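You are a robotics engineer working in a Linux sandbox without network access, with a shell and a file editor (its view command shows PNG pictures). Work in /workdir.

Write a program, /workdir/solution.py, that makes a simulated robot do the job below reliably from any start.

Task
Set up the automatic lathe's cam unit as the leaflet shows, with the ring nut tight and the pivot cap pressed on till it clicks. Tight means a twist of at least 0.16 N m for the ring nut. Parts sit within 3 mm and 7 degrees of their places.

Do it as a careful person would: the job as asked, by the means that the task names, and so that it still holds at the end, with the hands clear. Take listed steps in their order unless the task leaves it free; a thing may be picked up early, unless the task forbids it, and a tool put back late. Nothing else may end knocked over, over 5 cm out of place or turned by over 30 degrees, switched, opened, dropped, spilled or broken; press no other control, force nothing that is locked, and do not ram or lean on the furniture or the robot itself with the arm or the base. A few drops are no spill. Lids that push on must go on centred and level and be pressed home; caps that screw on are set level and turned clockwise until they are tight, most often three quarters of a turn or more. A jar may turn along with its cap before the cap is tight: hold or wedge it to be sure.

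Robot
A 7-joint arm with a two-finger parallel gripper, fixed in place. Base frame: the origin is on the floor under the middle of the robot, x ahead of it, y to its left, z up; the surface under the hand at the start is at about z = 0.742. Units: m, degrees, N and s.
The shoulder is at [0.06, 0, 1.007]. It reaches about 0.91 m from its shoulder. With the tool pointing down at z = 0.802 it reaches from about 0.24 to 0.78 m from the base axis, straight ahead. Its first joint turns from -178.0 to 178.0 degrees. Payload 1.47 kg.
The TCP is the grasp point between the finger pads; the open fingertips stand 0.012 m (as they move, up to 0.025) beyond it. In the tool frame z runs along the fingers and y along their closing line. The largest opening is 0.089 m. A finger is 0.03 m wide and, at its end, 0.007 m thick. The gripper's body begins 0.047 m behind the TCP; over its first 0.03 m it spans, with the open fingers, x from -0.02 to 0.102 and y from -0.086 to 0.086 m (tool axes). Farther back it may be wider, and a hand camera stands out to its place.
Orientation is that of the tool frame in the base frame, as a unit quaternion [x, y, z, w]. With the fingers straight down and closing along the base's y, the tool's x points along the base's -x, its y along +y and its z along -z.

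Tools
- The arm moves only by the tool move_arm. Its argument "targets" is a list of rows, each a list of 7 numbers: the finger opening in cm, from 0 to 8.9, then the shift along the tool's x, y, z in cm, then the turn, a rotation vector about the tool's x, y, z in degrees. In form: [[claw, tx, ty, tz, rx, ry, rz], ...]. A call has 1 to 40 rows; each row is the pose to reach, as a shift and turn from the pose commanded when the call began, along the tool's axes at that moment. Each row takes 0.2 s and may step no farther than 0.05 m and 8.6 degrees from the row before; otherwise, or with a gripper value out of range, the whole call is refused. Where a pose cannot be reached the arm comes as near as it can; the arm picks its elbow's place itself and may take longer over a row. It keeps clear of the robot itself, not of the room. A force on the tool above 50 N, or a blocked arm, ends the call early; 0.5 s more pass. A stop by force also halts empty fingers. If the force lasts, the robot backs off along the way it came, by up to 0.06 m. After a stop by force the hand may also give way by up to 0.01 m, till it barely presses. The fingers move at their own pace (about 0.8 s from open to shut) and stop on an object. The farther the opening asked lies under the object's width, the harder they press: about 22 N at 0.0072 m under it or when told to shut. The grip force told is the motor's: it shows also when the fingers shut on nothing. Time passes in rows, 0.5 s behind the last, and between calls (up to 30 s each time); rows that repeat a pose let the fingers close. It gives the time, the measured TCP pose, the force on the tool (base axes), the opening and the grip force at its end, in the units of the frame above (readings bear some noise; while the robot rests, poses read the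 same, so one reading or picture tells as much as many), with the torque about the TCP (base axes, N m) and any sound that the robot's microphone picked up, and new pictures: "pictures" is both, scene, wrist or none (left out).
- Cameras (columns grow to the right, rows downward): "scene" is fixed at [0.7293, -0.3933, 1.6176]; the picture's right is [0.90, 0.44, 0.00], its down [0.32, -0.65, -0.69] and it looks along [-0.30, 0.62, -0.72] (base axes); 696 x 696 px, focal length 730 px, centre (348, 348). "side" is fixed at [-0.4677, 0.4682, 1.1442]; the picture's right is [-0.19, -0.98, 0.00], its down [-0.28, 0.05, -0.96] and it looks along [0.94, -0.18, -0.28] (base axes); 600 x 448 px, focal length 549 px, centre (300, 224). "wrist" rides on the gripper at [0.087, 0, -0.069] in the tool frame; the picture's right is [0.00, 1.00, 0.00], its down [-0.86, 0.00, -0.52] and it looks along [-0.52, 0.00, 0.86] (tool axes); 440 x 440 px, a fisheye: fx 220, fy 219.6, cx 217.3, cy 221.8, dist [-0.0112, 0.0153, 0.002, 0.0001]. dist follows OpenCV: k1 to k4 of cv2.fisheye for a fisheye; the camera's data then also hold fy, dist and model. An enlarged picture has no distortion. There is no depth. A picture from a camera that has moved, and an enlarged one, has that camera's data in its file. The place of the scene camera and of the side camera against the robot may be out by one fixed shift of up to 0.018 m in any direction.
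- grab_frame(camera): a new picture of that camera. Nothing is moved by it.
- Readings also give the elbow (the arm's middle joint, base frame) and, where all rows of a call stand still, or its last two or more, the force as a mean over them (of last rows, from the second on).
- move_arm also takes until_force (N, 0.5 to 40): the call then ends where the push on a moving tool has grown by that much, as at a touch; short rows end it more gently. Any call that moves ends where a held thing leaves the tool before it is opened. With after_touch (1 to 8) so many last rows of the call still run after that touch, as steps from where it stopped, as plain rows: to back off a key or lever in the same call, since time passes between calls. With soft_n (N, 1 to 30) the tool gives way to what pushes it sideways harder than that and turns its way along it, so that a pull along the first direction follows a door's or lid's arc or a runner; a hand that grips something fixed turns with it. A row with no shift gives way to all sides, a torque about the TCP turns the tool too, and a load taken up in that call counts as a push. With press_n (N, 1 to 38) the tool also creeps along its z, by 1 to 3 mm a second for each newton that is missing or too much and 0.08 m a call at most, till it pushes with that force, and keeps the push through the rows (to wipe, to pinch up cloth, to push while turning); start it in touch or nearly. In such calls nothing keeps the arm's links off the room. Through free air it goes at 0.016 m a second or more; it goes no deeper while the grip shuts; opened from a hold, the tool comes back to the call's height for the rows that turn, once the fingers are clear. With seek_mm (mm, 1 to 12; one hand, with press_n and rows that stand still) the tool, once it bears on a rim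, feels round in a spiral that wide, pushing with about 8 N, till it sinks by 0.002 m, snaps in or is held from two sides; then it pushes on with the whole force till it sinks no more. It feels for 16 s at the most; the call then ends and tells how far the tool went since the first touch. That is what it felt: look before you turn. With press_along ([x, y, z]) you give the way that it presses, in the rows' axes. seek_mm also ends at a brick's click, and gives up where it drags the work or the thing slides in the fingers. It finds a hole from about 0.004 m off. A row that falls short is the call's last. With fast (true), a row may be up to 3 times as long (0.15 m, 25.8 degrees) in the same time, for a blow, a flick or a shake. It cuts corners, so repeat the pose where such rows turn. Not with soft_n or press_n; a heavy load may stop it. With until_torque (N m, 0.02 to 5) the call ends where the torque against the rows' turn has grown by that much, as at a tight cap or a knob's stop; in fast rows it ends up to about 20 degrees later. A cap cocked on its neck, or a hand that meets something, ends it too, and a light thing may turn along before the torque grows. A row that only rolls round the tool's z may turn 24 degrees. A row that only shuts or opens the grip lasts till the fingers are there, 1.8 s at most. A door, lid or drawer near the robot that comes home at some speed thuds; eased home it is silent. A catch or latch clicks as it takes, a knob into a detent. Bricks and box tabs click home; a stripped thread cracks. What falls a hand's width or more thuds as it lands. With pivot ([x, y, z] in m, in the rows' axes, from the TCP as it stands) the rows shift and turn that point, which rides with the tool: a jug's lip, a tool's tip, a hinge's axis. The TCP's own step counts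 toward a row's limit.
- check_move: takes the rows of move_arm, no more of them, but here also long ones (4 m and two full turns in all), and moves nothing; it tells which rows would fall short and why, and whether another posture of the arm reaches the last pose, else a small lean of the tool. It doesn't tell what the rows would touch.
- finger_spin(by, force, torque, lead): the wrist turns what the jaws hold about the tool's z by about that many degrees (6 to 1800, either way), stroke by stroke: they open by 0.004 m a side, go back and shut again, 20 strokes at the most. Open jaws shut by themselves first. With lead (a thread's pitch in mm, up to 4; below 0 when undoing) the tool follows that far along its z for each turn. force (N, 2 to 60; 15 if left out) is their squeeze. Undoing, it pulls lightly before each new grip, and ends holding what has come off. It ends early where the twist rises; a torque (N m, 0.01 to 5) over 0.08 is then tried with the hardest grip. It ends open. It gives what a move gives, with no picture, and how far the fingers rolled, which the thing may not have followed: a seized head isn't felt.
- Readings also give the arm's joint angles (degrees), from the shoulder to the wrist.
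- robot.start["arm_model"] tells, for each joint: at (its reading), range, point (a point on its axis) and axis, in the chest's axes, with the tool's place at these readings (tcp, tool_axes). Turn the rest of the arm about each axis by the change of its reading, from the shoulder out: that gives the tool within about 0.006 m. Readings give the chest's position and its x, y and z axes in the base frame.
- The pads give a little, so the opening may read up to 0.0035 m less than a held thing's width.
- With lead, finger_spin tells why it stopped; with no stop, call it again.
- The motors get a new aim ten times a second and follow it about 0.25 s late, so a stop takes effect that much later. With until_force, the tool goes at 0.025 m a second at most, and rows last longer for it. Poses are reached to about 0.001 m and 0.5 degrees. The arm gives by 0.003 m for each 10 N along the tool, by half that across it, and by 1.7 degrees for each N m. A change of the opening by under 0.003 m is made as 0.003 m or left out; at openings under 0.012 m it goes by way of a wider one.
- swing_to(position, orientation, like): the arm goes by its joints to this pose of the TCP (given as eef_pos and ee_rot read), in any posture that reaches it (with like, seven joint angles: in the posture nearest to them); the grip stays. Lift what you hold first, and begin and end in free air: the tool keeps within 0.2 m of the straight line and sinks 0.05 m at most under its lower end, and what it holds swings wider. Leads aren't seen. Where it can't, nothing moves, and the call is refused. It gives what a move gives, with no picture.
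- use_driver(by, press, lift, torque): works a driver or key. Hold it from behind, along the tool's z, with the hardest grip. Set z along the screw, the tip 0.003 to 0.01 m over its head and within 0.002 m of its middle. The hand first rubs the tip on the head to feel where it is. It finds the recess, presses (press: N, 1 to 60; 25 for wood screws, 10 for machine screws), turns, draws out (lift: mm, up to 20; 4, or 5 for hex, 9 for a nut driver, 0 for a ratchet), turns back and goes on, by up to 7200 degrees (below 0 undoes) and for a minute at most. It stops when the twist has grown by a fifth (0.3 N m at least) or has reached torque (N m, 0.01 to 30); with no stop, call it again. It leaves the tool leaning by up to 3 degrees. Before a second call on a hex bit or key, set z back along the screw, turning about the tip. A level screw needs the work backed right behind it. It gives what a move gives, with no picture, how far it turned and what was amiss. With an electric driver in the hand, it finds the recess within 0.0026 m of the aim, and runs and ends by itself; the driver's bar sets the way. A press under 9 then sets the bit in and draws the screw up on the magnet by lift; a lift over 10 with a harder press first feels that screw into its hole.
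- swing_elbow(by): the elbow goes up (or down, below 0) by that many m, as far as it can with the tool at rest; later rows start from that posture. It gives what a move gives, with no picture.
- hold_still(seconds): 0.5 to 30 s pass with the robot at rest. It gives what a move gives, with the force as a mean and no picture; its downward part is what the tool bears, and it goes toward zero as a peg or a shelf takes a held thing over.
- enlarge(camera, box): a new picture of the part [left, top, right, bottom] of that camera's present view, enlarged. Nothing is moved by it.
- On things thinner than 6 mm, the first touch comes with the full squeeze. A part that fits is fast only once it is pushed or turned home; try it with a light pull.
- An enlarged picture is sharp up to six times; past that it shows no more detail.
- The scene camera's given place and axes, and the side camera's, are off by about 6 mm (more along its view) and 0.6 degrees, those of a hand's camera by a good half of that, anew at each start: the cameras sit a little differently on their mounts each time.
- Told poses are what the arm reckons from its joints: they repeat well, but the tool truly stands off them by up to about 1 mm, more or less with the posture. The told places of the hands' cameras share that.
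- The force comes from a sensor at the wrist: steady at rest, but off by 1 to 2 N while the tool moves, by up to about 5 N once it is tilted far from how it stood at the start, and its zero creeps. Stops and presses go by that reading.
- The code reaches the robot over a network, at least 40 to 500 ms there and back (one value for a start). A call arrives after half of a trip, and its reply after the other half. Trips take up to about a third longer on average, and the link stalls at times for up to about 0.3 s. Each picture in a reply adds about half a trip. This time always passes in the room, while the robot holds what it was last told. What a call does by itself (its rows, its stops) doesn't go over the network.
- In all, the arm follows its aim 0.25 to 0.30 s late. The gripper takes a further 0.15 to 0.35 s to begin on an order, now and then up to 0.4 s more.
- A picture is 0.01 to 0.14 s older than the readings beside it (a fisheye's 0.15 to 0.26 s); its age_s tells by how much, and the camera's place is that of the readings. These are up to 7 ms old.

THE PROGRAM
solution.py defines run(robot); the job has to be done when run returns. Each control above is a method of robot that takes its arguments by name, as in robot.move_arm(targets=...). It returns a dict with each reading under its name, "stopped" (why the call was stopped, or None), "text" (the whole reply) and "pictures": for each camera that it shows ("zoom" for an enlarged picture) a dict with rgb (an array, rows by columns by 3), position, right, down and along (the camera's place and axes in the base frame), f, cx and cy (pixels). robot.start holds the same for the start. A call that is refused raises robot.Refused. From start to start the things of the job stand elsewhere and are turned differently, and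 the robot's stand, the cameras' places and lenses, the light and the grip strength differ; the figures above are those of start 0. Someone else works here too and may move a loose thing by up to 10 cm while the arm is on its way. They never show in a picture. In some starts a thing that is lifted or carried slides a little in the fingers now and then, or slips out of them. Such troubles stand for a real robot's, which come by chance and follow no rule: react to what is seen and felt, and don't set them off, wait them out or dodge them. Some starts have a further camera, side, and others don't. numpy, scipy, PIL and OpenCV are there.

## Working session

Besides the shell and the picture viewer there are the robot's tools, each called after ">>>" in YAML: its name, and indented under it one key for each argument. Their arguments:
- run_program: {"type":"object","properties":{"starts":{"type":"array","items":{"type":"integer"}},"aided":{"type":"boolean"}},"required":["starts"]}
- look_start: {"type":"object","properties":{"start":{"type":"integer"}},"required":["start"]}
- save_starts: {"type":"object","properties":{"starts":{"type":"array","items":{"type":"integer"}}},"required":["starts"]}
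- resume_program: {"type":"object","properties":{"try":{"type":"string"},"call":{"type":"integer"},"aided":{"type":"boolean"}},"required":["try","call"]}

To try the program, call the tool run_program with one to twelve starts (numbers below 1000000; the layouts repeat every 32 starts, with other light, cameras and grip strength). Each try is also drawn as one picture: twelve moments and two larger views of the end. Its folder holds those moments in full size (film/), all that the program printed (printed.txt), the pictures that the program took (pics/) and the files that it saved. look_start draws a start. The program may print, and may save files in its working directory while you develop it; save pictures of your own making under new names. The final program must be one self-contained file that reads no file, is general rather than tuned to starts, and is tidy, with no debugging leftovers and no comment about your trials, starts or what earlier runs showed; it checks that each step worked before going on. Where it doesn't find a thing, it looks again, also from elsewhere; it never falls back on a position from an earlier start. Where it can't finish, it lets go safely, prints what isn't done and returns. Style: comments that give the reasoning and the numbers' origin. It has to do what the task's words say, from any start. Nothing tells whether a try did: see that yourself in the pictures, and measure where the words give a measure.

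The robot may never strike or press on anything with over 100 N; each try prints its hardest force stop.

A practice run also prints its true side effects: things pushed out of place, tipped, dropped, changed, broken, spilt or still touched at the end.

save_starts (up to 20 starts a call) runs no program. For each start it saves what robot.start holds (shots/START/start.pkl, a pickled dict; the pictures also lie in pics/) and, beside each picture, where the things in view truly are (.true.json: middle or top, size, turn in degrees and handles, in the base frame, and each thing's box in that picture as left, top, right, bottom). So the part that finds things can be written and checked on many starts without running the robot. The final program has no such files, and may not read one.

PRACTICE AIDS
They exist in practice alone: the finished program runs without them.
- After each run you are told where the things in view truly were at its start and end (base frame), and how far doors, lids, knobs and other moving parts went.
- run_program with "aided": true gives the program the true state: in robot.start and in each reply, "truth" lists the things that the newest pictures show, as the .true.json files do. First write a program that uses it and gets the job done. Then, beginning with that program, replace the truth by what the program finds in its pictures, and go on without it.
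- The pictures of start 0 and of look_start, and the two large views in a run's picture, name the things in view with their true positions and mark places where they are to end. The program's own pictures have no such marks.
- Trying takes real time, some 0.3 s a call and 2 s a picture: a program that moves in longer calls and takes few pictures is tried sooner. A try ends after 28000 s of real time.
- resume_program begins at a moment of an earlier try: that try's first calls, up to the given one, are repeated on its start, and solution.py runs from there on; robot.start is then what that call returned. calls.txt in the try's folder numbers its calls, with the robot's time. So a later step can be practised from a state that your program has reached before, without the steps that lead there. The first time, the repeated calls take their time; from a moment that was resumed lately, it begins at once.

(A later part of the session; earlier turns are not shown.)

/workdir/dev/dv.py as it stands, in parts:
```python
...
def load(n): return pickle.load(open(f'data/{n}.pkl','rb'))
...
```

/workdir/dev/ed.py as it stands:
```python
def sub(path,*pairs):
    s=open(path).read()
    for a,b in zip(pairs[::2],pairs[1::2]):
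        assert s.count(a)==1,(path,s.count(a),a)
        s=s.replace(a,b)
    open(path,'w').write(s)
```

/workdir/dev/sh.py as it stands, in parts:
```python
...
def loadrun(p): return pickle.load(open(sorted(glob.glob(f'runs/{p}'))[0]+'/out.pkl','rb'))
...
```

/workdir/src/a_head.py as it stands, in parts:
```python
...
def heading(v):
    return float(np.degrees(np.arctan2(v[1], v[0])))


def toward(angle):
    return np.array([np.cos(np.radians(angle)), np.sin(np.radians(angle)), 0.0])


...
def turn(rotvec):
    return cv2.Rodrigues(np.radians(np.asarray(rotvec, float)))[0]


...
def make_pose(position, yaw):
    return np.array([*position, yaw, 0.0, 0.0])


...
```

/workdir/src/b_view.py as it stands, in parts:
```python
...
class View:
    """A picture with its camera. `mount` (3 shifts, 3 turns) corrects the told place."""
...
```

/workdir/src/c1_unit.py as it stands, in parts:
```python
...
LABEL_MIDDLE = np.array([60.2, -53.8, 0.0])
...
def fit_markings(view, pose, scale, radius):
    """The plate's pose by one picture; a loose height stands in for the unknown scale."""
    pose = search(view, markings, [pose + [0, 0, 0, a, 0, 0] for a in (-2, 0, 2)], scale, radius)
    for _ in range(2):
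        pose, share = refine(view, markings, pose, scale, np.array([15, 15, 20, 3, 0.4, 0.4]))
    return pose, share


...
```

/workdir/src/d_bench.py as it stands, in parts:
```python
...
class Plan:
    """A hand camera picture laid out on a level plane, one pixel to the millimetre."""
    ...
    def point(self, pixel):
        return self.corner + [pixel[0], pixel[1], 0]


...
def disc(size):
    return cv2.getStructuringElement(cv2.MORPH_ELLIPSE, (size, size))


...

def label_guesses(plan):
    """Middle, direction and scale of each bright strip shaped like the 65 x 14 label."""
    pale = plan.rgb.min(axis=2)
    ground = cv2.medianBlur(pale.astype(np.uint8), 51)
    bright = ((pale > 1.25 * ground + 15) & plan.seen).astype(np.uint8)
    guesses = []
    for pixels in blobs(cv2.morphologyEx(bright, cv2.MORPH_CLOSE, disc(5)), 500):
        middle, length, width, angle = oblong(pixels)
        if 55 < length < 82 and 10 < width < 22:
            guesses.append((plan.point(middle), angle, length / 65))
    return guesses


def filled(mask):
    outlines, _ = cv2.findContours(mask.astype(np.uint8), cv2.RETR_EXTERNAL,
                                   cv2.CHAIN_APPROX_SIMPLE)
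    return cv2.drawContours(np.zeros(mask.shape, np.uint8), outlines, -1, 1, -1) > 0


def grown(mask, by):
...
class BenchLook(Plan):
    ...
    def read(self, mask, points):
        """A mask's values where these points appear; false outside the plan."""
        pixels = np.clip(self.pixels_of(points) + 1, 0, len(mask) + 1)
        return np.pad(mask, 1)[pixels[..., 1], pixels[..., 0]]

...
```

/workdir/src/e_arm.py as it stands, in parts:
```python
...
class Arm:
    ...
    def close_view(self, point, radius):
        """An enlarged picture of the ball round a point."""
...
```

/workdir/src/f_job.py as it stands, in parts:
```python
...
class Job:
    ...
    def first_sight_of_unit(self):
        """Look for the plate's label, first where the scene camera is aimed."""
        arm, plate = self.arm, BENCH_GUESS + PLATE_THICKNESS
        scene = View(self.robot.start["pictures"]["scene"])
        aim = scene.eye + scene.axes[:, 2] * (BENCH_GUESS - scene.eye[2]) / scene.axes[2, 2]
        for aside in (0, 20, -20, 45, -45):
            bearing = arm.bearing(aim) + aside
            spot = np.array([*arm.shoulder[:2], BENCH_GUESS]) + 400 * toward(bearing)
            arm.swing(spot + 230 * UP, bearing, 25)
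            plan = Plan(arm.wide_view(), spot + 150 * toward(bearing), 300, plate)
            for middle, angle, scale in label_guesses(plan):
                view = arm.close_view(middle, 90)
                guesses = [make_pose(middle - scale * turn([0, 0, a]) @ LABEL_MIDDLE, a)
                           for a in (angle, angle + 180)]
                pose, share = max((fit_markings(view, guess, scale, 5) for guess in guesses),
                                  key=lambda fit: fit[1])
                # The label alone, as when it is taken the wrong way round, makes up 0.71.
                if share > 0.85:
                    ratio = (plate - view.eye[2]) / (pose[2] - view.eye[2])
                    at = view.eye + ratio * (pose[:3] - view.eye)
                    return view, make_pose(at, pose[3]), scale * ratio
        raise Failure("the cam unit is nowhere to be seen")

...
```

```bash
cd /workdir && for f in dev/lg.sh dev/sm.sh dev/sh.py dev/ih.py dev/sl.py dev/t1.py dev/t2.py dev/dv.py dev/ed.py dev/raw.py; do echo "### $f"; cat $f; done; ls runs | tail -20; ls data shots | head -60
```

```text
### dev/lg.sh
#!/bin/bash
# lg.sh RUN_DIR_PATTERN from to : compact log between call numbers
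f=$(ls -d runs/$1 | head -1)/log.txt
awk -v a=${2:-0} -v b=${3:-99999} '/^   #/{n=substr($1,2)+0} n>=a && n<=b' $f | sed -E "s/ +/ /g; s/'//g; s/\[ /\[/g; s/ \]/\]/g; s/until_force/uf/; s/rows: /r/" | cut -c1-${4:-260}
### dev/sm.sh
#!/bin/bash
# sm.sh RUNPATTERN regex : matching log lines
for d in $(ls -dv runs/$1); do echo "== $d"; grep -E "$2" $d/log.txt | sed -E "s/ +/ /g; s/'//g; s/\[ /\[/g; s/ \]/\]/g; s/until_force/uf/; s/rows: /r/; s/< fit_in_hand \(\[[^]]*\]/IH/" | cut -c1-${3:-300}; done
### dev/sh.py
# sh.py RUNPATTERN cols size pic numbers... : pictures with the fitted wires
exec(open('dev/dv.py').read())
def loadrun(p): return pickle.load(open(sorted(glob.glob(f'runs/{p}'))[0]+'/out.pkl','rb'))
PARTS={p.name:p for p in (WHEEL,RED,YELLOW,BLUE,NUT,SPACER,LEVER,CAP)}
if __name__=='__main__':
    D=loadrun(sys.argv[1]); cols,size=int(sys.argv[2]),int(sys.argv[3]); ims=[]
    for k in sys.argv[4:]:
        d=D['pics'][int(k.rstrip('r'))]; v=View(d['pic'],D['mount']); sc=size/v.size[0]
        im=draw(v,np.zeros((0,3)),sc,gamma=0.55)
        if not k.endswith('r'):
          for (name,pn,out,args),col in zip(d.get('fits',[])[::-1],[(255,0,255),(0,255,255)]):
            if out is not None: draw(v,placed(PARTS[pn].model(D['scale'])(v,out[0])[:,:3],out[0],D['scale']),sc,col,im)
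        cv2.putText(im,k,(5,20),0,.6,(255,255,255),2); ims.append(cv2.resize(im,(size,size)))
    while len(ims)%cols: ims.append(0*ims[0])
    cv2.imwrite('view/sh.png',np.vstack([np.hstack(ims[i:i+cols]) for i in range(0,len(ims),cols)]))
### dev/ih.py
import re,sys,glob,numpy as np
np.set_printoptions(precision=1,suppress=True,linewidth=200)
num=lambda s:np.array([float(x) for x in re.findall(r'-?\d+\.?\d*',s)])
lim=float(sys.argv[2]) if len(sys.argv)>2 else .8
for d in sorted(glob.glob('runs/'+sys.argv[1])):
    ref=None; out=[]; blocks={}
    for l in open(d+'/log.txt'):
        if l.startswith('> put_on'): name=l.split()[2]+l.split()[3][:2]; ref=None; inth=False
        if l.startswith('> thread'): inth=True
        if l.startswith('< thread'): inth=False
        if "'until_force': 6" in l and 'FORCE' in l: blocks[name]=blocks.get(name,0)+1
        if l.startswith('< fit_in_hand'):
            v=num(l); sh,h,pic=v[6],v[7:13],int(v[13])
            if ref is None: ref=h
            else:
                e=h-ref
                if name[:3] in('rin','lev','piv'): e[3]=0
                if np.abs(e[:3]).max()>lim or np.abs(e[3:]).max()>2*lim or sh<.6: out.append(f'{name} {e} {sh} pic{pic}')
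    print(d[5:],blocks,*out,sep='\n   ' if out else ' ')
### dev/sl.py
exec(open('dev/sh.py').read().split("if __name__")[0])
def inhand(d,D,part,guess,doubt):
    v=View(d['pic'],D['mount']); s=D['scale']; at,axes=d['frame']; model=part.model(s)
    def m(view,pose):
        w=model(view,pose); return w[np.abs((placed(w[:,:3],pose,s)-at)@axes[:,1])<part.width*s/2-1]
    p=guess
    for _ in range(2): p,sh=refine(v,m,p,s,np.array(doubt,float))
    return p,sh
def rel(d,p):
    at,axes=d['frame']; return np.r_[(p[:3]-at)@axes, pose_from(np.zeros(3),np.diag([1,-1,-1])@axes.T@axes_of(p))[3:]]
def tr(d,p):
    t=min(d['truth'],key=lambda t:np.linalg.norm(1000*np.array(t['centre'])-p[:3]-8*UP)); at,axes=d['frame']
    return np.r_[(1000*np.array(t['centre'])-at)@axes,t['tilt']]
if __name__=='__main__':
  for r in sorted(glob.glob('runs/'+sys.argv[1])):
    D=loadrun(r[5:]); ref=None
    for k,d in enumerate(D['pics']):
        for name,pn,out,args in d.get('fits',[]):
            if name!='fit_in_hand': continue
            p,sh=inhand(d,D,PARTS[pn],out[0],(3,3,3,5,5,5))
            if out[0][2]<D['bench']+5: ref=rel(d,out[0]); tref=tr(d,p)
            else:
                e=rel(d,p)-ref; e[3]=wrap(e[3]); print(r[5:],k,pn,'fixed',(rel(d,out[0])-ref)[[0,5]],'free',e,round(sh,2),'truth',(tr(d,p)-tref).round(1))
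### dev/t1.py
exec(open('dev/dv.py').read())
PART=dict(wheel=WHEEL,red=RED,yellow=YELLOW,blue=BLUE,spacer=SPACER,lever=LEVER,nut=NUT,cap=CAP)
rel=[]
for c in (0,2,3,4,5,6,7,8,9,10,11,12,13,14,15):
    D=load(f'c{c}'); s=D['scale']; T=[t for t in D['truth'] if t['name']!='leaflet']; hits=np.zeros(len(T),int); bad=[]; B=[]; t0=time.time()
    for j,d in enumerate([d for d in D['out'] if d['tag'] in('survey','hoverwide')]):
        L=BenchLook(View(d['pic'],D['mount']),D['unit'],s)
        if d['tag']=='survey': B.append(L.paper_border())
        h0=hits.copy()
        for g in L.sightings:
            k=[i for i,t in enumerate(T) if PART[short(t['name'])] is g.part and np.linalg.norm(np.array(t['centre'][:2])*1000-g.pose[:2])<13]
            if k: hits[k[0]]+=1
            else: bad.append((j,g.part.name,g.pose[:2]))
        for i,t in enumerate(T):
            if hits[i]==h0[i] and L.covers(np.array(t['centre'])*1000,PART[short(t['name'])].span+8): bad.append(('miss',j,t['name']))
    P=leaflet_points(np.vstack(B),D['unit']); f=P[P[:,2]<P[:,2].min()+1]
    rel+=[(np.array(t['centre'])*1000-D['unit'][:3])@axes_of(D['unit']) for t in T]
    print(c,hits,bad,'leaf',P.mean(0),round(heading(f[-1]-f[0])),len(f)*10,round(time.time()-t0,1), 'r',np.hypot(*(placed(SHAFT,D['unit'],s)[:2]-[60,0])).round())
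print(np.min(rel,0),np.max(rel,0))
### dev/t2.py
exec(open('dev/dv.py').read())
ims=[]
for c in sys.argv[1:]:
    D=load(f'c{c}'); s=D['scale']
    for j,d in enumerate([d for d in D['out'] if d['tag'] in('survey',)]):
        L=BenchLook(View(d['pic'],D['mount']),D['unit'],s)
        im=L.rgb[...,::-1].astype(np.uint8).copy()
        im[~L.seen]//=3
        e=grown(L.beyond,1)&~L.beyond; im[e]=(0,0,255)
        e=grown(L.things,1)&~L.things; im[e]=(255,0,255)
        print(c,j,len(L.paper_border()),np.percentile(L.paleness[L.beyond],[10,50,90]) if L.beyond.any() else None,[(g.part.name,g.pose[:2].round()) for g in L.sightings])
        ims.append(cv2.resize(im[::-1],(400,400),interpolation=cv2.INTER_AREA))
cv2.imwrite('view/t2.png',np.vstack([np.hstack(ims[i:i+4]) for i in range(0,len(ims),4)]))
### dev/dv.py
import sys,glob,pickle,time; sys.path.insert(0,'dev')
from mont import mont
exec(''.join(open(f).read() for f in sorted(glob.glob('src/[a-z]*_*.py'))))
np.set_printoptions(precision=2,suppress=True,linewidth=200)
def load(n): return pickle.load(open(f'data/{n}.pkl','rb'))
def draw(v,P,scale=1,col=(255,0,255),im=None,gamma=0.7):
    if im is None: im=cv2.resize((255*(v.picture['rgb'][...,::-1]/255.)**gamma).astype(np.uint8),None,fx=scale,fy=scale,interpolation=cv2.INTER_CUBIC)
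    for u in v.project(P):
        if np.abs(u).max()<2000: cv2.circle(im,tuple(np.round(((u+.5)*scale-.5)*16).astype(int).tolist()),14,col,-1,cv2.LINE_AA,4)
    return im
def short(n): return dict(zip(['worm wheel','red plate cam','yellow plate cam','blue plate cam','lever spacer','follower lever','ring nut','pivot cap','leaflet'],'wheel red yellow blue spacer lever nut cap leaflet'.split()))[n]
### dev/ed.py
def sub(path,*pairs):
    s=open(path).read()
    for a,b in zip(pairs[::2],pairs[1::2]):
        assert s.count(a)==1,(path,s.count(a),a)
        s=s.replace(a,b)
    open(path,'w').write(s)
### dev/raw.py
import numpy as np
np.set_printoptions(precision=2,suppress=True)
def show(tag,r):
    skip=('time','eef','ee_rot','wrist_f','mean','ft_','finger_','joint','elbow','chest')
    print(tag,r['time'],1000*np.array(r['eef_pos']),r['wrist_force'],r['ft_torque'],r['finger_gap'],r['finger_force'],[l[:200] for l in r['text'].split('\n') if l and not l.startswith(skip)])
011_start4
012_start4
013_start0
013_start10
013_start5
013_start9
014_start0
014_start1
014_start2
014_start3
014_start6
014_start7
015_start1
015_start11
015_start12
015_start13
015_start14
015_start15
015_start3
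015_start8
data:
base0.pkl
base0_x.pkl
base1.pkl
base1_x.pkl
c0.pkl
c10.pkl
c11.pkl
c12.pkl
c13.pkl
c14.pkl
c15.pkl
c2.pkl
c3.pkl
c4.pkl
c5.pkl
c6.pkl
c7.pkl
c8.pkl
c9.pkl
parts1.pkl

shots:
0
1
10
11
12
13
14
15
2
3
4
5
6
7
8
9
```

View /workdir/start0/pics/000_scene.png

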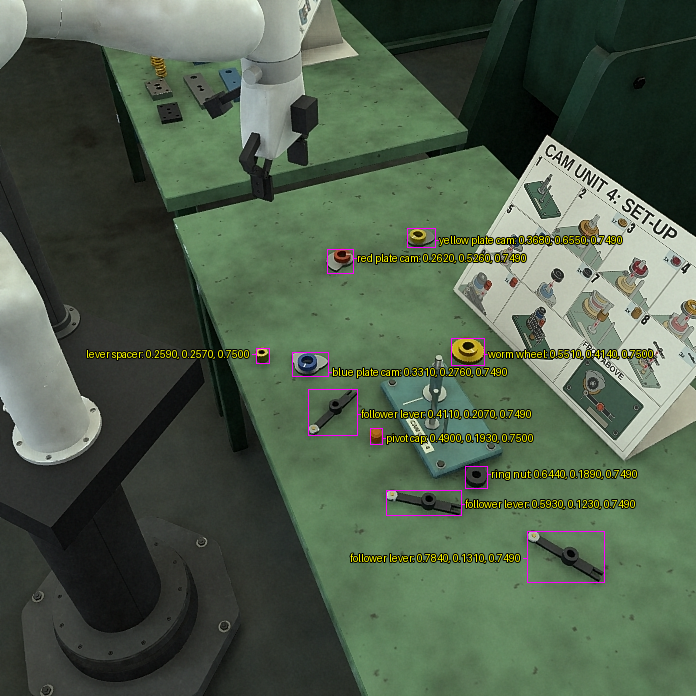

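```bash
cd /workdir && cat > /tmp/a.py <<'E'
exec(open('dev/sh.py').read().split("if __name__")[0])
D=loadrun('015_start13')
for k,d in enumerate(D['pics']): print(k,d['cam'],d['n'],d['frame'][0])
E
python3 /tmp/a.py; cat runs/015_start13/log.txt | head -30 | cut -c1-200; python3 dev/sh.py 015_start13 3 400 0r 1r 2r 3r 4r 5r
```

```text
0 wrist 3 [256.  348.7 971.8]
1 zoom 5 [256.  348.7 971.8]
2 zoom 7 [256.  348.7 971.8]
3 wrist 10 [124.9 394.3 972. ]
4 wrist 13 [363.5 260.5 971.8]
5 wrist 16 [-48.  384.6 972. ]
6 wrist 19 [445.4 107.4 971.7]
   #1 t3.4 swing {} [255.9 348.6 971.7] F [-0.2  0.4  0.1] T [-0.07 -0.02 -0.02] gap 88.8/0 q3,7 1,-1 
   #2 t4.7 hold_ {} [256.  348.7 971.8] F [-0.17  0.24  0.  ] T [-0.04 -0.01 -0.01] gap 88.8/0 q3,7 1,-2 
   #4 t6.6 hold_ {} [256.  348.7 971.8] F [-0.15  0.25  0.  ] T [-0.04 -0.01 -0.02] gap 88.8/0 q3,7 1,-2 
   #6 t8.4 hold_ {} [256.  348.7 971.8] F [-0.14  0.25  0.  ] T [-0.04 -0.01 -0.01] gap 88.8/0 q3,7 1,-2 
   #8 t10.4 swing {} [124.8 394.4 972. ] F [-0.1  0.3 -0.1] T [-0.04 -0.02 -0.01] gap 88.8/0 q3,7 2,-1 
   #9 t11.7 hold_ {} [124.9 394.3 972. ] F [-0.22 -0.01  0.04] T [ 0.01 -0.03 -0.01] gap 88.8/0 q3,7 1,-2 
   #11 t14.1 swing {} [363.8 260.2 972. ] F [-0.3  0.4 -0.2] T [-0.05 -0.06 -0.02] gap 88.8/0 q3,7 0,-1 
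   #12 t15.4 hold_ {} [363.5 260.5 971.8] F [-0.19  0.59 -0.04] T [-0.08 -0.02 -0.03] gap 88.8/0 q3,7 0,-0 
   #14 t18.3 swing {} [-48.1 384.5 972.1] F [ 0.   0.  -0.2] T [0. 0. 0.] gap 88.8/0 q3,7 2,-1 
   #15 t19.6 hold_ {} [-48.  384.6 972. ] F [-0.24 -0.02 -0.18] T [ 0.   -0.03 -0.01] gap 88.8/0 q3,7 2,-1 
   #17 t22.9 swing {} [445.5 107.  971.6] F [-0.1  1.   0. ] T [-0.13 -0.02 -0.05] gap 88.8/0 q3,7 -0,-1 
   #18 t24.2 hold_ {} [445.4 107.4 971.7] F [0.12 0.79 0.03] T [-0.12  0.03 -0.05] gap 88.8/0 q3,7 0,-0 
UNIT None 1.0
```

View /workdir/view/sh.png

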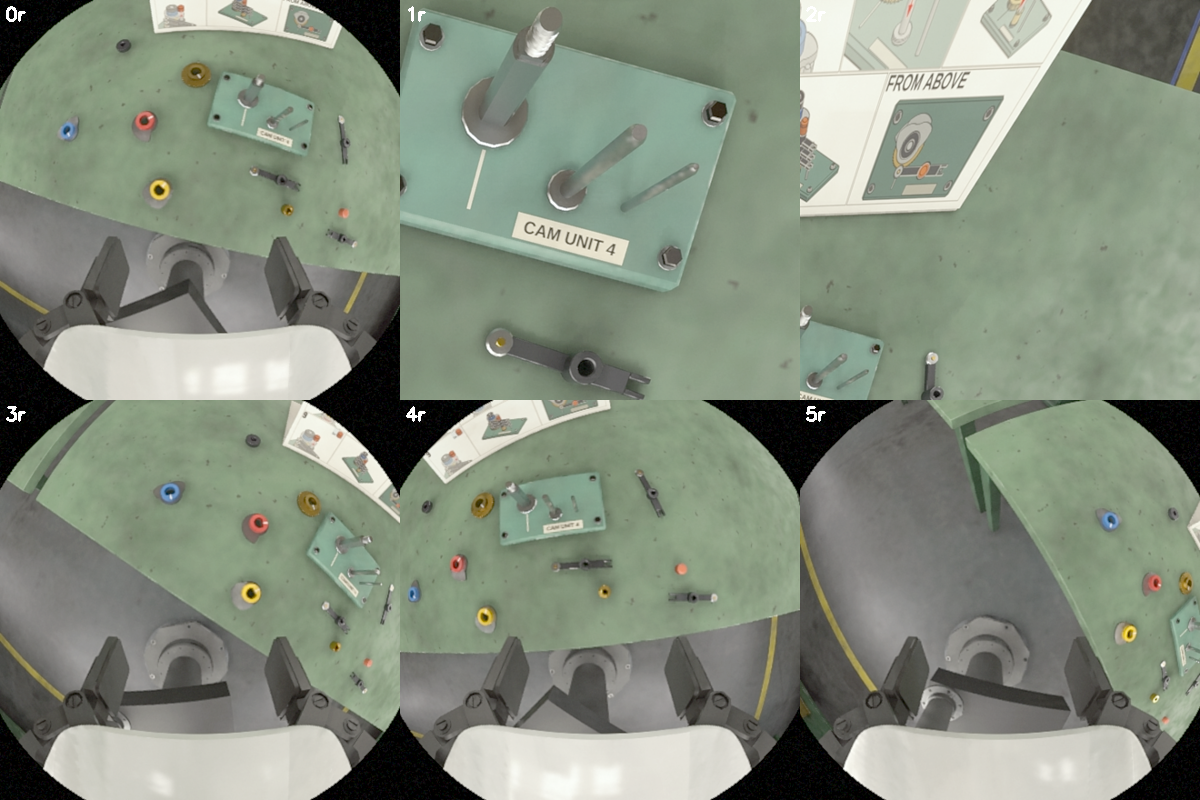

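```bash
cd /workdir && cat > /tmp/a.py <<'E'
exec(open('dev/sh.py').read().split("if __name")[0])
ims=[]
for r in sorted(glob.glob('runs/01[345]*')):
    D=loadrun(r[5:]); P=D['pics']
    for k in ([0,3,4] if '13' in r[-2:] else [0]):
        v=View(P[k]['pic']); at=P[k]['frame'][0]; b=heading(at-[60,0,0])
        plan=Plan(v,at+150*toward(b),300,757)
        G=label_guesses(plan); out=[]
        if k==0:
          for j,(middle,angle,scale) in enumerate(G[:1]):
            view=View(P[1+j]['pic'])
            guesses=[make_pose(middle-scale*turn([0,0,a])@LABEL_MIDDLE,a) for a in (angle,angle+180)]
            out.append([(f[0]-g,round(f[1],2)) for g in guesses for f in [fit_markings(view,g,scale,5)]])
        print(r,k,[(round(a),round(s,2)) for m,a,s in G],out)
        if '13' in r[-2:]:
            pale=plan.rgb.min(2); ground=cv2.medianBlur(pale.astype(np.uint8),51)
            ims.append(np.hstack([pale,255*(pale>1.25*ground+15)]).astype(np.uint8))
cv2.imwrite('view/a.png',cv2.resize(np.vstack(ims),None,fx=.6,fy=.6))
E
python3 /tmp/a.py
```

```text
runs/013_start0 0 [(138, 1.04)] [[(array([  6.69,  -4.45, -11.26,   0.08,   0.13,   0.14]), 0.71), (array([  6.43,  -4.47, -10.67,   0.1 ,   0.21,   0.1 ]), 1.0)]]
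runs/013_start10 0 [(131, 1.04)] [[(array([ 0.08,  0.32, -5.66, -0.11,  0.03, -0.  ]), 0.7), (array([ 0.44,  0.3 , -5.5 , -0.1 ,  0.1 , -0.14]), 1.0)]]
runs/013_start5 0 [(131, 1.09)] [[(array([-0.74,  1.07, -4.83, -0.17, -0.14, -0.09]), 0.7), (array([-0.07,  0.9 , -5.52, -0.22, -0.68, -0.2 ]), 1.0)]]
runs/013_start9 0 [(130, 1.0)] [[(array([ 3.63, -2.27, -9.37, -0.22,  0.17,  0.25]), 0.7), (array([ 4.05, -2.19, -8.4 , -0.18,  0.2 ,  0.48]), 1.0)]]
runs/014_start0 0 [(139, 1.04)] [[(array([  6.18,  -4.33, -11.06,  -0.09,   0.29,   0.18]), 0.7), (array([  6.49,  -4.34, -10.13,  -0.07,   0.37,   0.08]), 1.0)]]
runs/014_start1 0 [(134, 1.06), (144, 1.1)] [[(array([ 0.55,  0.74, -2.82, -0.11, -0.09,  0.22]), 0.71), (array([ 0.94,  0.73, -3.25, -0.13, -0.22,  0.11]), 1.0)]]
runs/014_start2 0 [(141, 1.06)] [[(array([ 3.73,  0.78, -8.45, -0.43, -0.07, -0.1 ]), 0.71), (array([ 5.07,  0.98, -8.85, -0.44, -0.13, -0.16]), 1.0)]]
runs/014_start3 0 [(137, 1.11)] [[(array([ 4.7 ,  0.71, -6.91, -0.55,  0.14, -0.32]), 0.72), (array([ 5.79,  0.76, -5.9 , -0.43,  0.14, -0.08]), 1.0)]]
runs/014_start6 0 [(90, 1.0)] [[(array([ 2.66, -1.27, -6.56, -0.43,  0.03,  0.08]), 0.71), (array([ 3.17, -1.88, -5.99, -0.25,  0.35,  0.25]), 1.0)]]
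runs/014_start7 0 [(140, 1.05), (153, 0.97)] [[(array([ 3.58,  1.61, -7.97, -0.13,  0.02,  0.1 ]), 0.73), (array([ 4.17,  1.72, -8.09, -0.16,  0.05, -0.05]), 1.0)]]
runs/015_start1 0 [(134, 1.06), (144, 1.1)] [[(array([ 0.53,  0.74, -2.88, -0.12, -0.12,  0.22]), 0.71), (array([ 0.94,  0.74, -3.35, -0.13, -0.21,  0.12]), 1.0)]]
runs/015_start11 0 [(141, 1.09)] [[(array([ 2.14,  1.4 , -7.31, -0.13,  0.07, -0.04]), 0.72), (array([ 2.74,  1.52, -7.48, -0.19,  0.01, -0.28]), 1.0)]]
runs/015_start12 0 [(133, 1.02)] [[(array([ 0.79,  0.11, -5.75, -0.31,  0.  ,  0.08]), 0.7), (array([ 1.67,  0.11, -5.62, -0.28,  0.05,  0.14]), 1.0)]]
runs/015_start13 0 [(137, 1.15), (153, 0.92)] [[(array([ 2.19,  2.94, -1.97, -0.18,  0.1 ,  0.03]), 0.34), (array([ 3.92,  2.82, -3.81, -0.19,  0.04,  0.02]), 0.33)]]
runs/015_start13 3 [] []
runs/015_start13 4 [] []
runs/015_start14 0 [(139, 1.09), (151, 1.24)] [[(array([  5.08,  -1.29, -11.8 ,   0.3 ,   0.42,   0.21]), 0.7), (array([  4.66,  -1.52, -11.33,   0.25,   0.53,  -0.34]), 1.0)]]
runs/015_start15 0 [(130, 1.08), (140, 0.88)] [[(array([ 1.42,  3.56, -7.43,  0.15,  0.01,  0.41]), 0.71), (array([ 1.07,  3.52, -7.49,  0.11, -0.06,  0.3 ]), 1.0)]]
runs/015_start3 0 [(138, 1.12)] [[(array([ 4.49,  0.65, -6.68, -0.42,  0.2 ,  0.09]), 0.73), (array([ 6.2 ,  0.81, -6.39, -0.5 ,  0.17, -0.08]), 1.0)]]
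runs/015_start8 0 [(96, 1.1)] [[(array([ 2.91, -1.69, -6.39,  0.04, -0.06, -0.08]), 0.72), (array([ 2.52, -1.48, -5.94,  0.14,  0.1 ,  0.12]), 1.0)]]
```

View /workdir/view/a.png

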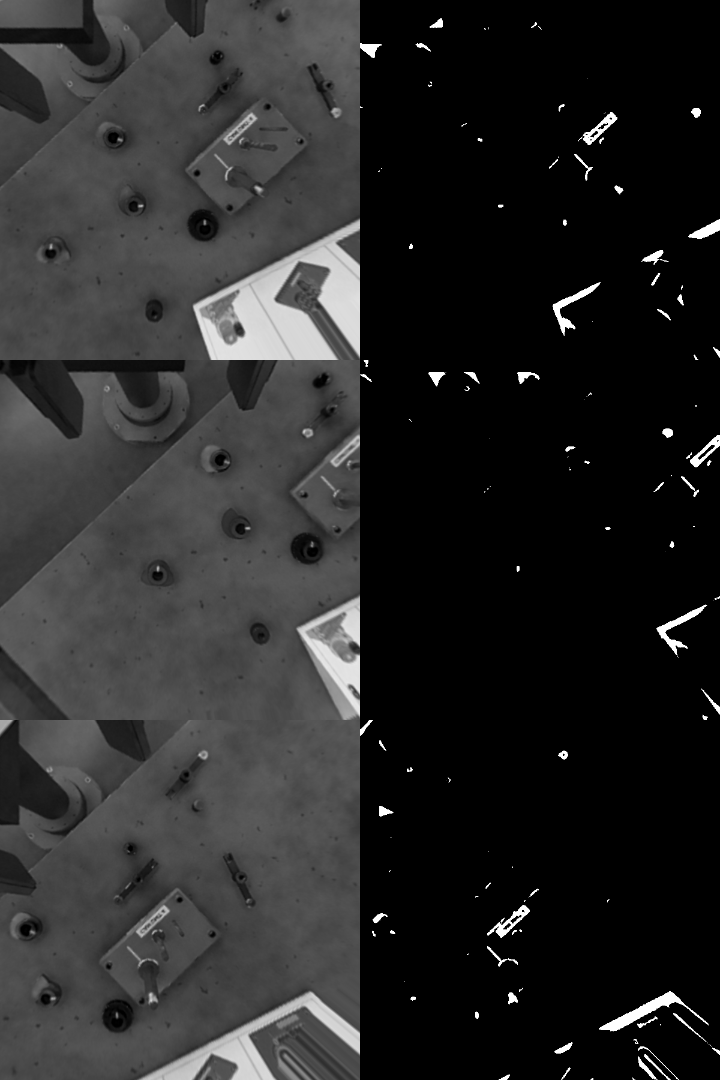

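```bash
cd /workdir && cat > /tmp/e.py <<'E'
import sys; sys.path.insert(0,'dev')
from ed import sub
s=open('src/d_bench.py').read()
a=s.index('def label_guesses'); b=s.index('def filled')
s=s[:a]+'''def label_guesses(plan):
    """Middle and direction of the three places that look most like the plate's label, a
    pale strip of 65 x 14 on a darker ground."""
    # Closing wipes out the label's lettering.
    pale = cv2.morphologyEx(plan.rgb.min(axis=2), cv2.MORPH_CLOSE, disc(9))[::2, ::2]
    x, y = np.meshgrid(np.arange(-44, 45, 2), np.arange(-44, 45, 2))
    angles, scores = np.arange(0, 180, 3), []
    for cos, sin, _ in map(toward, angles):
        inside = np.minimum(34 - np.abs(x * cos + y * sin), 7.5 - np.abs(y * cos - x * sin))
        scores.append(cv2.matchTemplate(np.pad(pale, 22, "edge"), np.float32(inside.clip(-1, 1)),
                                        cv2.TM_CCOEFF_NORMED))
    scores = np.array(scores) * plan.seen[::2, ::2]
    for _ in range(3):
        k, row, col = np.unravel_index(scores.argmax(), scores.shape)
        yield plan.point((2 * col, 2 * row)), angles[k], scores.max()
        scores[:, max(row - 20, 0):row + 20, max(col - 20, 0):col + 20] = 0


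'''+s[b:]
open('src/d_bench.py','w').write(s)
E
python3 /tmp/e.py; cat > /tmp/a.py <<'E'
exec(open('dev/sh.py').read().split("if __name")[0])
seen=set()
for r in sorted(glob.glob('runs/01[2345]*'))[::-1]:
    if r[8:] in seen: continue
    seen.add(r[8:])
    D=loadrun(r[5:]); P=D['pics']
    for k in ([0,3,4] if '13' in r[-2:] else [0]):
        v=View(P[k]['pic']); at=P[k]['frame'][0]; b=heading(at-[60,0,0]); t0=time.time()
        plan=Plan(v,at+150*toward(b),300,757)
        G=list(label_guesses(plan)); out=[]; t1=time.time()
        if k==0:
          for j,(middle,angle,sc) in enumerate(G[:1]):
            view=View(P[1+j]['pic'])
            for scale in (.94,1,1.06,1.12):
                guesses=[make_pose(middle-scale*turn([0,0,a])@LABEL_MIDDLE,a) for a in (angle,angle+180)]
                out.append([round(f[1],2) for g in guesses for f in [fit_markings(view,g,scale,6)]])
        print(r,k,[(round(a),round(float(s),2)) for m,a,s in G],out,round(t1-t0,1),round(time.time()-t1,1))
E
python3 /tmp/a.py
```

```text
runs/015_start8 0 [(96, 0.88), (96, 0.53), (15, 0.5)] [[0.33, 0.33], [0.72, 1.0], [0.72, 1.0], [0.72, 1.0]] 0.2 0.3
runs/015_start3 0 [(138, 0.82), (6, 0.75), (81, 0.56)] [[0.37, 0.37], [0.73, 0.61], [0.73, 1.0], [0.73, 1.0]] 0.1 0.3
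runs/015_start15 0 [(129, 0.84), (141, 0.64), (108, 0.61)] [[0.51, 0.4], [0.71, 1.0], [0.71, 1.0], [0.71, 1.0]] 0.1 0.3
runs/015_start14 0 [(138, 0.82), (159, 0.71), (150, 0.65)] [[0.41, 0.6], [0.7, 1.0], [0.7, 1.0], [0.7, 1.0]] 0.1 0.3
runs/015_start13 0 [(138, 0.89), (165, 0.64), (168, 0.56)] [[0.7, 1.0], [0.7, 1.0], [0.4, 1.0], [0.7, 0.33]] 0.1 0.3
runs/015_start13 3 [(138, 0.74), (78, 0.54), (129, 0.54)] [] 0.2 0.0
runs/015_start13 4 [(138, 0.86), (153, 0.74), (165, 0.53)] [] 0.2 0.0
runs/015_start12 0 [(132, 0.84), (132, 0.67), (138, 0.59)] [[0.7, 1.0], [0.7, 1.0], [0.53, 1.0], [0.34, 1.0]] 0.2 0.3
runs/015_start11 0 [(141, 0.82), (129, 0.65), (18, 0.57)] [[0.41, 0.57], [0.72, 1.0], [0.72, 1.0], [0.72, 1.0]] 0.1 0.3
runs/015_start1 0 [(132, 0.89), (159, 0.66), (60, 0.54)] [[0.42, 0.57], [0.71, 1.0], [0.71, 1.0], [0.52, 1.0]] 0.1 0.3
runs/014_start7 0 [(141, 0.87), (150, 0.69), (21, 0.54)] [[0.55, 0.61], [0.73, 1.0], [0.73, 1.0], [0.73, 1.0]] 0.1 0.3
runs/014_start6 0 [(90, 0.83), (51, 0.57), (129, 0.55)] [[0.71, 1.0], [0.71, 1.0], [0.71, 1.0], [0.4, 1.0]] 0.1 0.3
runs/014_start2 0 [(141, 0.9), (153, 0.71), (174, 0.62)] [[0.33, 0.6], [0.71, 1.0], [0.71, 1.0], [0.71, 1.0]] 0.1 0.3
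runs/014_start0 0 [(138, 0.91), (132, 0.56), (147, 0.55)] [[0.7, 1.0], [0.7, 1.0], [0.7, 1.0], [0.4, 1.0]] 0.2 0.3
runs/013_start9 0 [(129, 0.89), (141, 0.63), (0, 0.6)] [[0.7, 1.0], [0.7, 1.0], [0.7, 1.0], [0.4, 0.35]] 0.2 0.3
runs/013_start5 0 [(129, 0.74), (135, 0.67), (84, 0.59)] [[0.42, 0.42], [0.7, 1.0], [0.7, 1.0], [0.7, 1.0]] 0.1 0.3
runs/013_start10 0 [(129, 0.85), (126, 0.7), (144, 0.56)] [[0.7, 0.59], [0.7, 1.0], [0.7, 1.0], [0.7, 1.0]] 0.2 0.3Traceback (most recent call last):
  File "/tmp/a.py", line 6, in <module>
    D=loadrun(r[5:]); P=D['pics']
  File "<string>", line 3, in loadrun
FileNotFoundError: [Errno 2] No such file or directory: 'runs/012_start4/out.pkl'
```

```bash
cd /workdir && cat > /tmp/e.py <<'E'
import sys; sys.path.insert(0,'dev')
from ed import sub
sub('src/d_bench.py',"angles[k], scores.max()","angles[k]")
sub('src/f_job.py','''            for middle, angle, scale in label_guesses(plan):
                view = arm.close_view(middle, 90)
                guesses = [make_pose(middle - scale * turn([0, 0, a]) @ LABEL_MIDDLE, a)
                           for a in (angle, angle + 180)]
                pose, share = max((fit_markings(view, guess, scale, 5) for guess in guesses),
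                                  key=lambda fit: fit[1])
''','''            for middle, angle in label_guesses(plan):
                view = arm.close_view(middle, 90)
                guesses = [(make_pose(middle - s * turn([0, 0, a]) @ LABEL_MIDDLE, a), s)
                           for a in (angle, angle + 180) for s in (0.88, 0.94, 1.0, 1.06, 1.12)]
                pose, share, scale = max(((*fit_markings(view, guess, s, 6), s)
                                          for guess, s in guesses), key=lambda fit: fit[1])
''')
E
python3 /tmp/e.py; dev/sm.sh '015_start1[14]' 'fit_|put_on' 200 | grep -A6 -E "==" | head -40
```

```text
== runs/015_start11
> put_on worm wheel shaft
< fit_on_bench ([321.2 344.46 748.07 409.11 0. 0.] 0.79) pic12
< fit_on_bench ([320.86 344.66 748.08 769.06 -0.02 0.02] 0.90) pic13
IH 0.97) hand ([-0.12 0.08 34.31] R[-19.88 0.19 0.08]) pic14
IH 0.67) hand ([0.62 0.47 33.33] R[-26.12 -1.28 0.72]) pic15
< put_on True 
--
== runs/015_start14
> put_on worm wheel shaft
< fit_on_bench ([135.1 391.86 748.76 465.51 0.03 -0.02] 0.78) pic12
< fit_on_bench ([134.59 392.02 748.74 825.01 0.08 0.01] 0.91) pic13
IH 0.78) hand ([0.53 0.62 34.28] R[-21.61 -0.09 0.02]) pic14
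IH 0.66) hand ([0.27 0.09 34.87] R[-28.91 0.12 0.12]) pic15
< put_on False 
```

```bash
cd /workdir && python3 dev/sh.py 015_start11 2 500 14 15 && cp view/sh.png view/a.png && python3 dev/sh.py 015_start14 2 500 14 15 && python3 -c "
import cv2,numpy as np
cv2.imwrite('view/sh.png',np.vstack([cv2.imread('view/a.png'),cv2.imread('view/sh.png')]))"
```

```text
(no output)
```

View /workdir/view/sh.png

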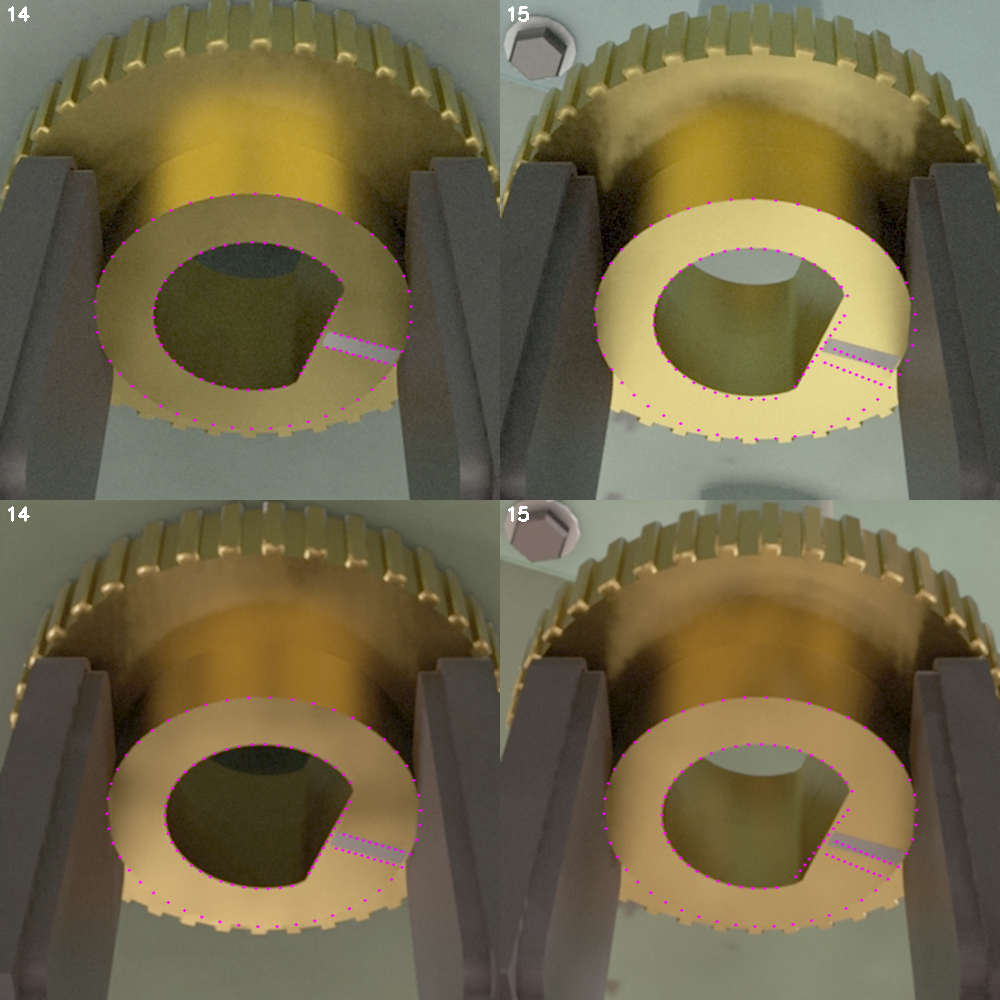

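```bash
cd /workdir && dev/sm.sh '01[45]_*' 'LANDED' 200; dev/sm.sh '015_*' '< check_seat' 200 | sed -E 's/< check_seat \(\[[^]]*\]//' | paste -sd' ' | sed 's/==/\n/g'
```

```text
== runs/014_start0
== runs/014_start1
== runs/014_start2
== runs/014_start3
== runs/014_start6
== runs/014_start7
== runs/015_start1
LANDED follower lever from [142. -142. 27.] moved 45 z 8 tilt 0
== runs/015_start3
LANDED ring nut from [184. -29. 35.] moved 3 z 8 tilt 0
LANDED ring nut from [37. -49. 115.] moved 73 z 8 tilt 180
LANDED ring nut from [41. -111. 27.] moved 3 z 8 tilt 180
== runs/015_start8
LANDED blue cam from [-275. -156. 28.] moved 8 z 8 tilt 0
LANDED blue cam from [-145. -141. 27.] moved 49 z 8 tilt 0
LANDED lever spacer from [48. -73. 107.] moved 16 z 9 tilt 0
LANDED follower lever from [178. -2. 107.] moved 47 z 10 tilt 90
== runs/015_start11
== runs/015_start12
LANDED follower lever from [272. -62. 35.] moved 17 z 7 tilt 0
== runs/015_start13
== runs/015_start14
LANDED worm wheel from [-12. 23. 108.] moved 78 z 8 tilt 0
LANDED blue cam from [-120. -60. 108.] moved 6 z 7 tilt 0
== runs/015_start15
LANDED ring nut from [4. -112. 34.] moved 6 z 8 tilt 0
LANDED follower lever from [216. -20. 27.] moved 6 z 8 tilt 0
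LANDED follower lever from [213. -20. 28.] moved 8 z 8 tilt 0

 runs/015_start1  0.82 [0.31 -0.19 0.] -0.31) pic16  0.91 [0.34 -0.24 0.01] 0.08) pic29  0.95 [0.17 -0.42 0.] -0.18) pic35  0.94 [0.43 -0.14 -0.] -0.18) pic41  0.74 [-0. 0.49 0.] -2.59) pic47  0.55 [-0.16 -0.65 0.] 1.23) pic56  0.91 [0.45 -0.09 -0.] 0.02) pic67  0.87 [0.58 -0.08 0.] -0.48) pic76  0.90 [0.05 -0.13 -0.] -0.21) pic82  0.98 [0.31 0.03 0.01] 0.81) pic88 
 runs/015_start3  0.79 [0.2 0.32 0.] 0.03) pic24  0.95 [0.06 0.22 -0.] -0.19) pic35  0.99 [0.49 0.04 -0.] 0.09) pic45  0.99 [-0.1 -0.25 -0.01] -0.19) pic56 
 runs/015_start8  0.89 [0.2 0.35 0.] -0.46) pic19  0.97 [0.08 0.7 0.] -0.16) pic25  0.96 [0.08 -0.05 0.] -0.24) pic31  0.96 [0.09 -0.51 -0.01] 0.14) pic47  0.83 [-0.13 1.05 -0.] -4.53) pic53  0.67 [-0.23 -0.39 0.] 6.29) pic77  0.88 [0. 0.07 -0.] 0.08) pic91  0.86 [0.28 0.41 0.] 0.21) pic99 
 runs/015_start11  0.77 [-0.19 -0.42 0.] 4.53) pic16  0.95 [-0.18 -0.14 -0.] 0.16) pic22  0.99 [-0.09 -0.41 -0.] 0.02) pic31  1.00 [0.07 -0.04 -0.01] -0.05) pic37  0.65 [-0.3 0.48 -0.] -11.28) pic46  0.72 [-0.06 0.1 -0.] -11.99) pic52  0.93 [0.16 0.14 0.] 0.05) pic58  0.97 [-0.36 0.15 -0.] -0.39) pic68  0.92 [-0.01 -0.31 0.] 0.44) pic74  1.00 [0.13 0.23 0.] 2.08) pic80 
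 runs/015_start12  0.81 [-0.61 -0.14 0.] -0.06) pic21  0.98 [0.32 -0.42 0.] -0.19) pic27  0.96 [-0.05 -0.6 -0.01] -0.39) pic33  0.97 [-0.32 -0.63 -0.] -0.27) pic39  0.65 [-0.49 0.08 -0.] -10.65) pic45  0.62 [-0.75 -0.54 0.] 0.66) pic58  0.88 [-0.57 -0.29 -0.] -0.03) pic64  0.94 [0.61 -0.21 0.] 0.15) pic75  0.91 [0.66 -0.58 -0.] 0.01) pic81  1.00 [0.09 -0.21 0.] 0.80) pic87 
 runs/015_start13 
 runs/015_start14  0.80 [-0.18 0.25 0.] -0.33) pic26  0.91 [-0. -0.21 0.] -0.47) pic32  0.97 [0.36 -0.71 -0.01] 0.13) pic44  0.97 [-0.06 -0.83 -0.] -0.60) pic55  0.65 [-0.17 -0.14 0.] -6.15) pic61  0.52 [-0.03 -1.33 0.] 1.09) pic71  0.78 [0.76 0.23 -0.] 0.26) pic77  0.85 [0.74 -0.13 0.] 0.51) pic88  0.79 [0.36 -0.42 -0.] 0.52) pic97  0.96 [0.27 -0.41 0.] -4.60) pic103 
 runs/015_start15  0.81 [-0.07 0.72 0.] -0.09) pic16  0.96 [0.12 0.63 0.01] 0.20) pic29  0.96 [0.24 0.51 0.] -0.14) pic35  0.96 [0.14 0.34 -0.] 0.03) pic41  0.75 [0.21 0.98 -0.] -7.71) pic52  0.60 [0.27 -0.54 0.] 0.85) pic63  0.91 [0.42 0.55 0.] 0.16) pic70  0.85 [-0.09 0.53 0.01] 0.21) pic76  0.93 [0.03 0.53 -0.] 0.09) pic95  0.98 [0.29 0.56 0.01] 0.80) pic101
```

>>> save_starts:
  starts: [32,33,34,35,36,37,38,39,40,41,42,43,44,45,46,47]

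```text
shots/32: start.pkl, pics/000_scene.true.json, pics/000_wrist.true.json, pics/000_side.true.json
shots/33: start.pkl, pics/000_scene.true.json, pics/000_wrist.true.json, pics/000_side.true.json
shots/34: start.pkl, pics/000_scene.true.json, pics/000_wrist.true.json, pics/000_side.true.json
shots/35: start.pkl, pics/000_scene.true.json, pics/000_wrist.true.json, pics/000_side.true.json
shots/36: start.pkl, pics/000_scene.true.json, pics/000_wrist.true.json, pics/000_side.true.json
shots/37: start.pkl, pics/000_scene.true.json, pics/000_wrist.true.json, pics/000_side.true.json
shots/38: start.pkl, pics/000_scene.true.json, pics/000_wrist.true.json, pics/000_side.true.json
shots/39: start.pkl, pics/000_scene.true.json, pics/000_wrist.true.json, pics/000_side.true.json
shots/40: start.pkl, pics/000_scene.true.json, pics/000_wrist.true.json, pics/000_side.true.json
shots/41: start.pkl, pics/000_scene.true.json, pics/000_wrist.true.json, pics/000_side.true.json
shots/42: start.pkl, pics/000_scene.true.json, pics/000_wrist.true.json, pics/000_side.true.json
shots/43: start.pkl, pics/000_scene.true.json, pics/000_wrist.true.json, pics/000_side.true.json
shots/44: start.pkl, pics/000_scene.true.json, pics/000_wrist.true.json, pics/000_side.true.json
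shots/45: start.pkl, pics/000_scene.true.json, pics/000_wrist.true.json, pics/000_side.true.json
shots/46: start.pkl, pics/000_scene.true.json, pics/000_wrist.true.json, pics/000_side.true.json
shots/47: start.pkl, pics/000_scene.true.json, pics/000_wrist.true.json, pics/000_side.true.json
```

```bash
cd /workdir && python3 - <<'E'
import json,glob,collections
for s in list(range(32,48)):
    T=json.load(open(f'shots/{s}/pics/000_scene.true.json'))
    T=T if isinstance(T,list) else T.get('things',T)
    if s==32: print(T[0],T[-1],sep='\n')
    print(s,len(T),[(t['name'],t.get('tilt')) for t in T if t.get('tilt')],[t['size'] for t in T if t['name']=='worm wheel'],[t['centre'] for t in T if t['name']=='worm wheel'])
for s in (0,1,2):
    T=json.load(open(f'shots/{s}/pics/000_scene.true.json')); T=T if isinstance(T,list) else T.get('things',T)
    print(s,[(t['size'],t['centre']) for t in T if t['name']=='worm wheel'])
print([(t['name'],t['size']) for t in T])
E
```

```text
{'name': 'worm wheel', 'centre': [0.551, 0.414, 0.75], 'size': [0.051, 0.051, 0.017], 'yaw': 55.0, 'tilt': 0, 'foot_top_z': [0.742, 0.758], 'box': [446, 344, 479, 370]}
{'name': 'pivot cap', 'centre': [0.49, 0.193, 0.75], 'size': [0.018, 0.018, 0.018], 'yaw': 155.0, 'tilt': 0, 'foot_top_z': [0.742, 0.759], 'box': [370, 431, 382, 447]}
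32 10 [] [[0.051, 0.051, 0.017]] [[0.551, 0.414, 0.75]]
33 10 [] [[0.053, 0.053, 0.017]] [[0.297, 0.602, 0.746]]
34 10 [] [[0.053, 0.053, 0.017]] [[0.287, 0.522, 0.749]]
35 10 [] [[0.053, 0.053, 0.017]] [[0.594, 0.528, 0.757]]
36 10 [] [[0.052, 0.052, 0.017]] [[0.554, 0.424, 0.744]]
37 10 [] [[0.055, 0.055, 0.018]] [[0.456, 0.501, 0.752]]
38 10 [] [[0.051, 0.051, 0.017]] [[0.777, 0.086, 0.74]]
39 10 [] [[0.054, 0.054, 0.018]] [[0.371, 0.375, 0.742]]
40 10 [] [[0.052, 0.052, 0.017]] [[0.638, 0.412, 0.757]]
41 10 [] [[0.051, 0.051, 0.017]] [[0.219, 0.5, 0.741]]
42 10 [] [[0.052, 0.052, 0.017]] [[0.231, 0.587, 0.74]]
43 10 [] [[0.053, 0.053, 0.017]] [[0.321, 0.345, 0.757]]
44 10 [] [[0.052, 0.052, 0.017]] [[0.383, 0.573, 0.747]]
45 10 [] [[0.051, 0.051, 0.017]] [[0.372, 0.563, 0.746]]
46 10 [] [[0.053, 0.053, 0.017]] [[0.134, 0.391, 0.757]]
47 10 [] [[0.054, 0.054, 0.018]] [[0.42, 0.556, 0.749]]
0 [([0.051, 0.051, 0.017], [0.551, 0.414, 0.75])]
1 [([0.053, 0.053, 0.017], [0.297, 0.602, 0.746])]
2 [([0.053, 0.053, 0.017], [0.287, 0.522, 0.749])]
[('worm wheel', [0.053, 0.053, 0.017]), ('red plate cam', [0.057, 0.051, 0.015]), ('yellow plate cam', [0.047, 0.054, 0.015]), ('blue plate cam', [0.061, 0.046, 0.015]), ('lever spacer', [0.02, 0.02, 0.017]), ('follower lever', [0.105, 0.02, 0.015]), ('follower lever', [0.105, 0.02, 0.015]), ('follower lever', [0.105, 0.02, 0.015]), ('ring nut', [0.031, 0.031, 0.015]), ('pivot cap', [0.018, 0.018, 0.018])]
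```

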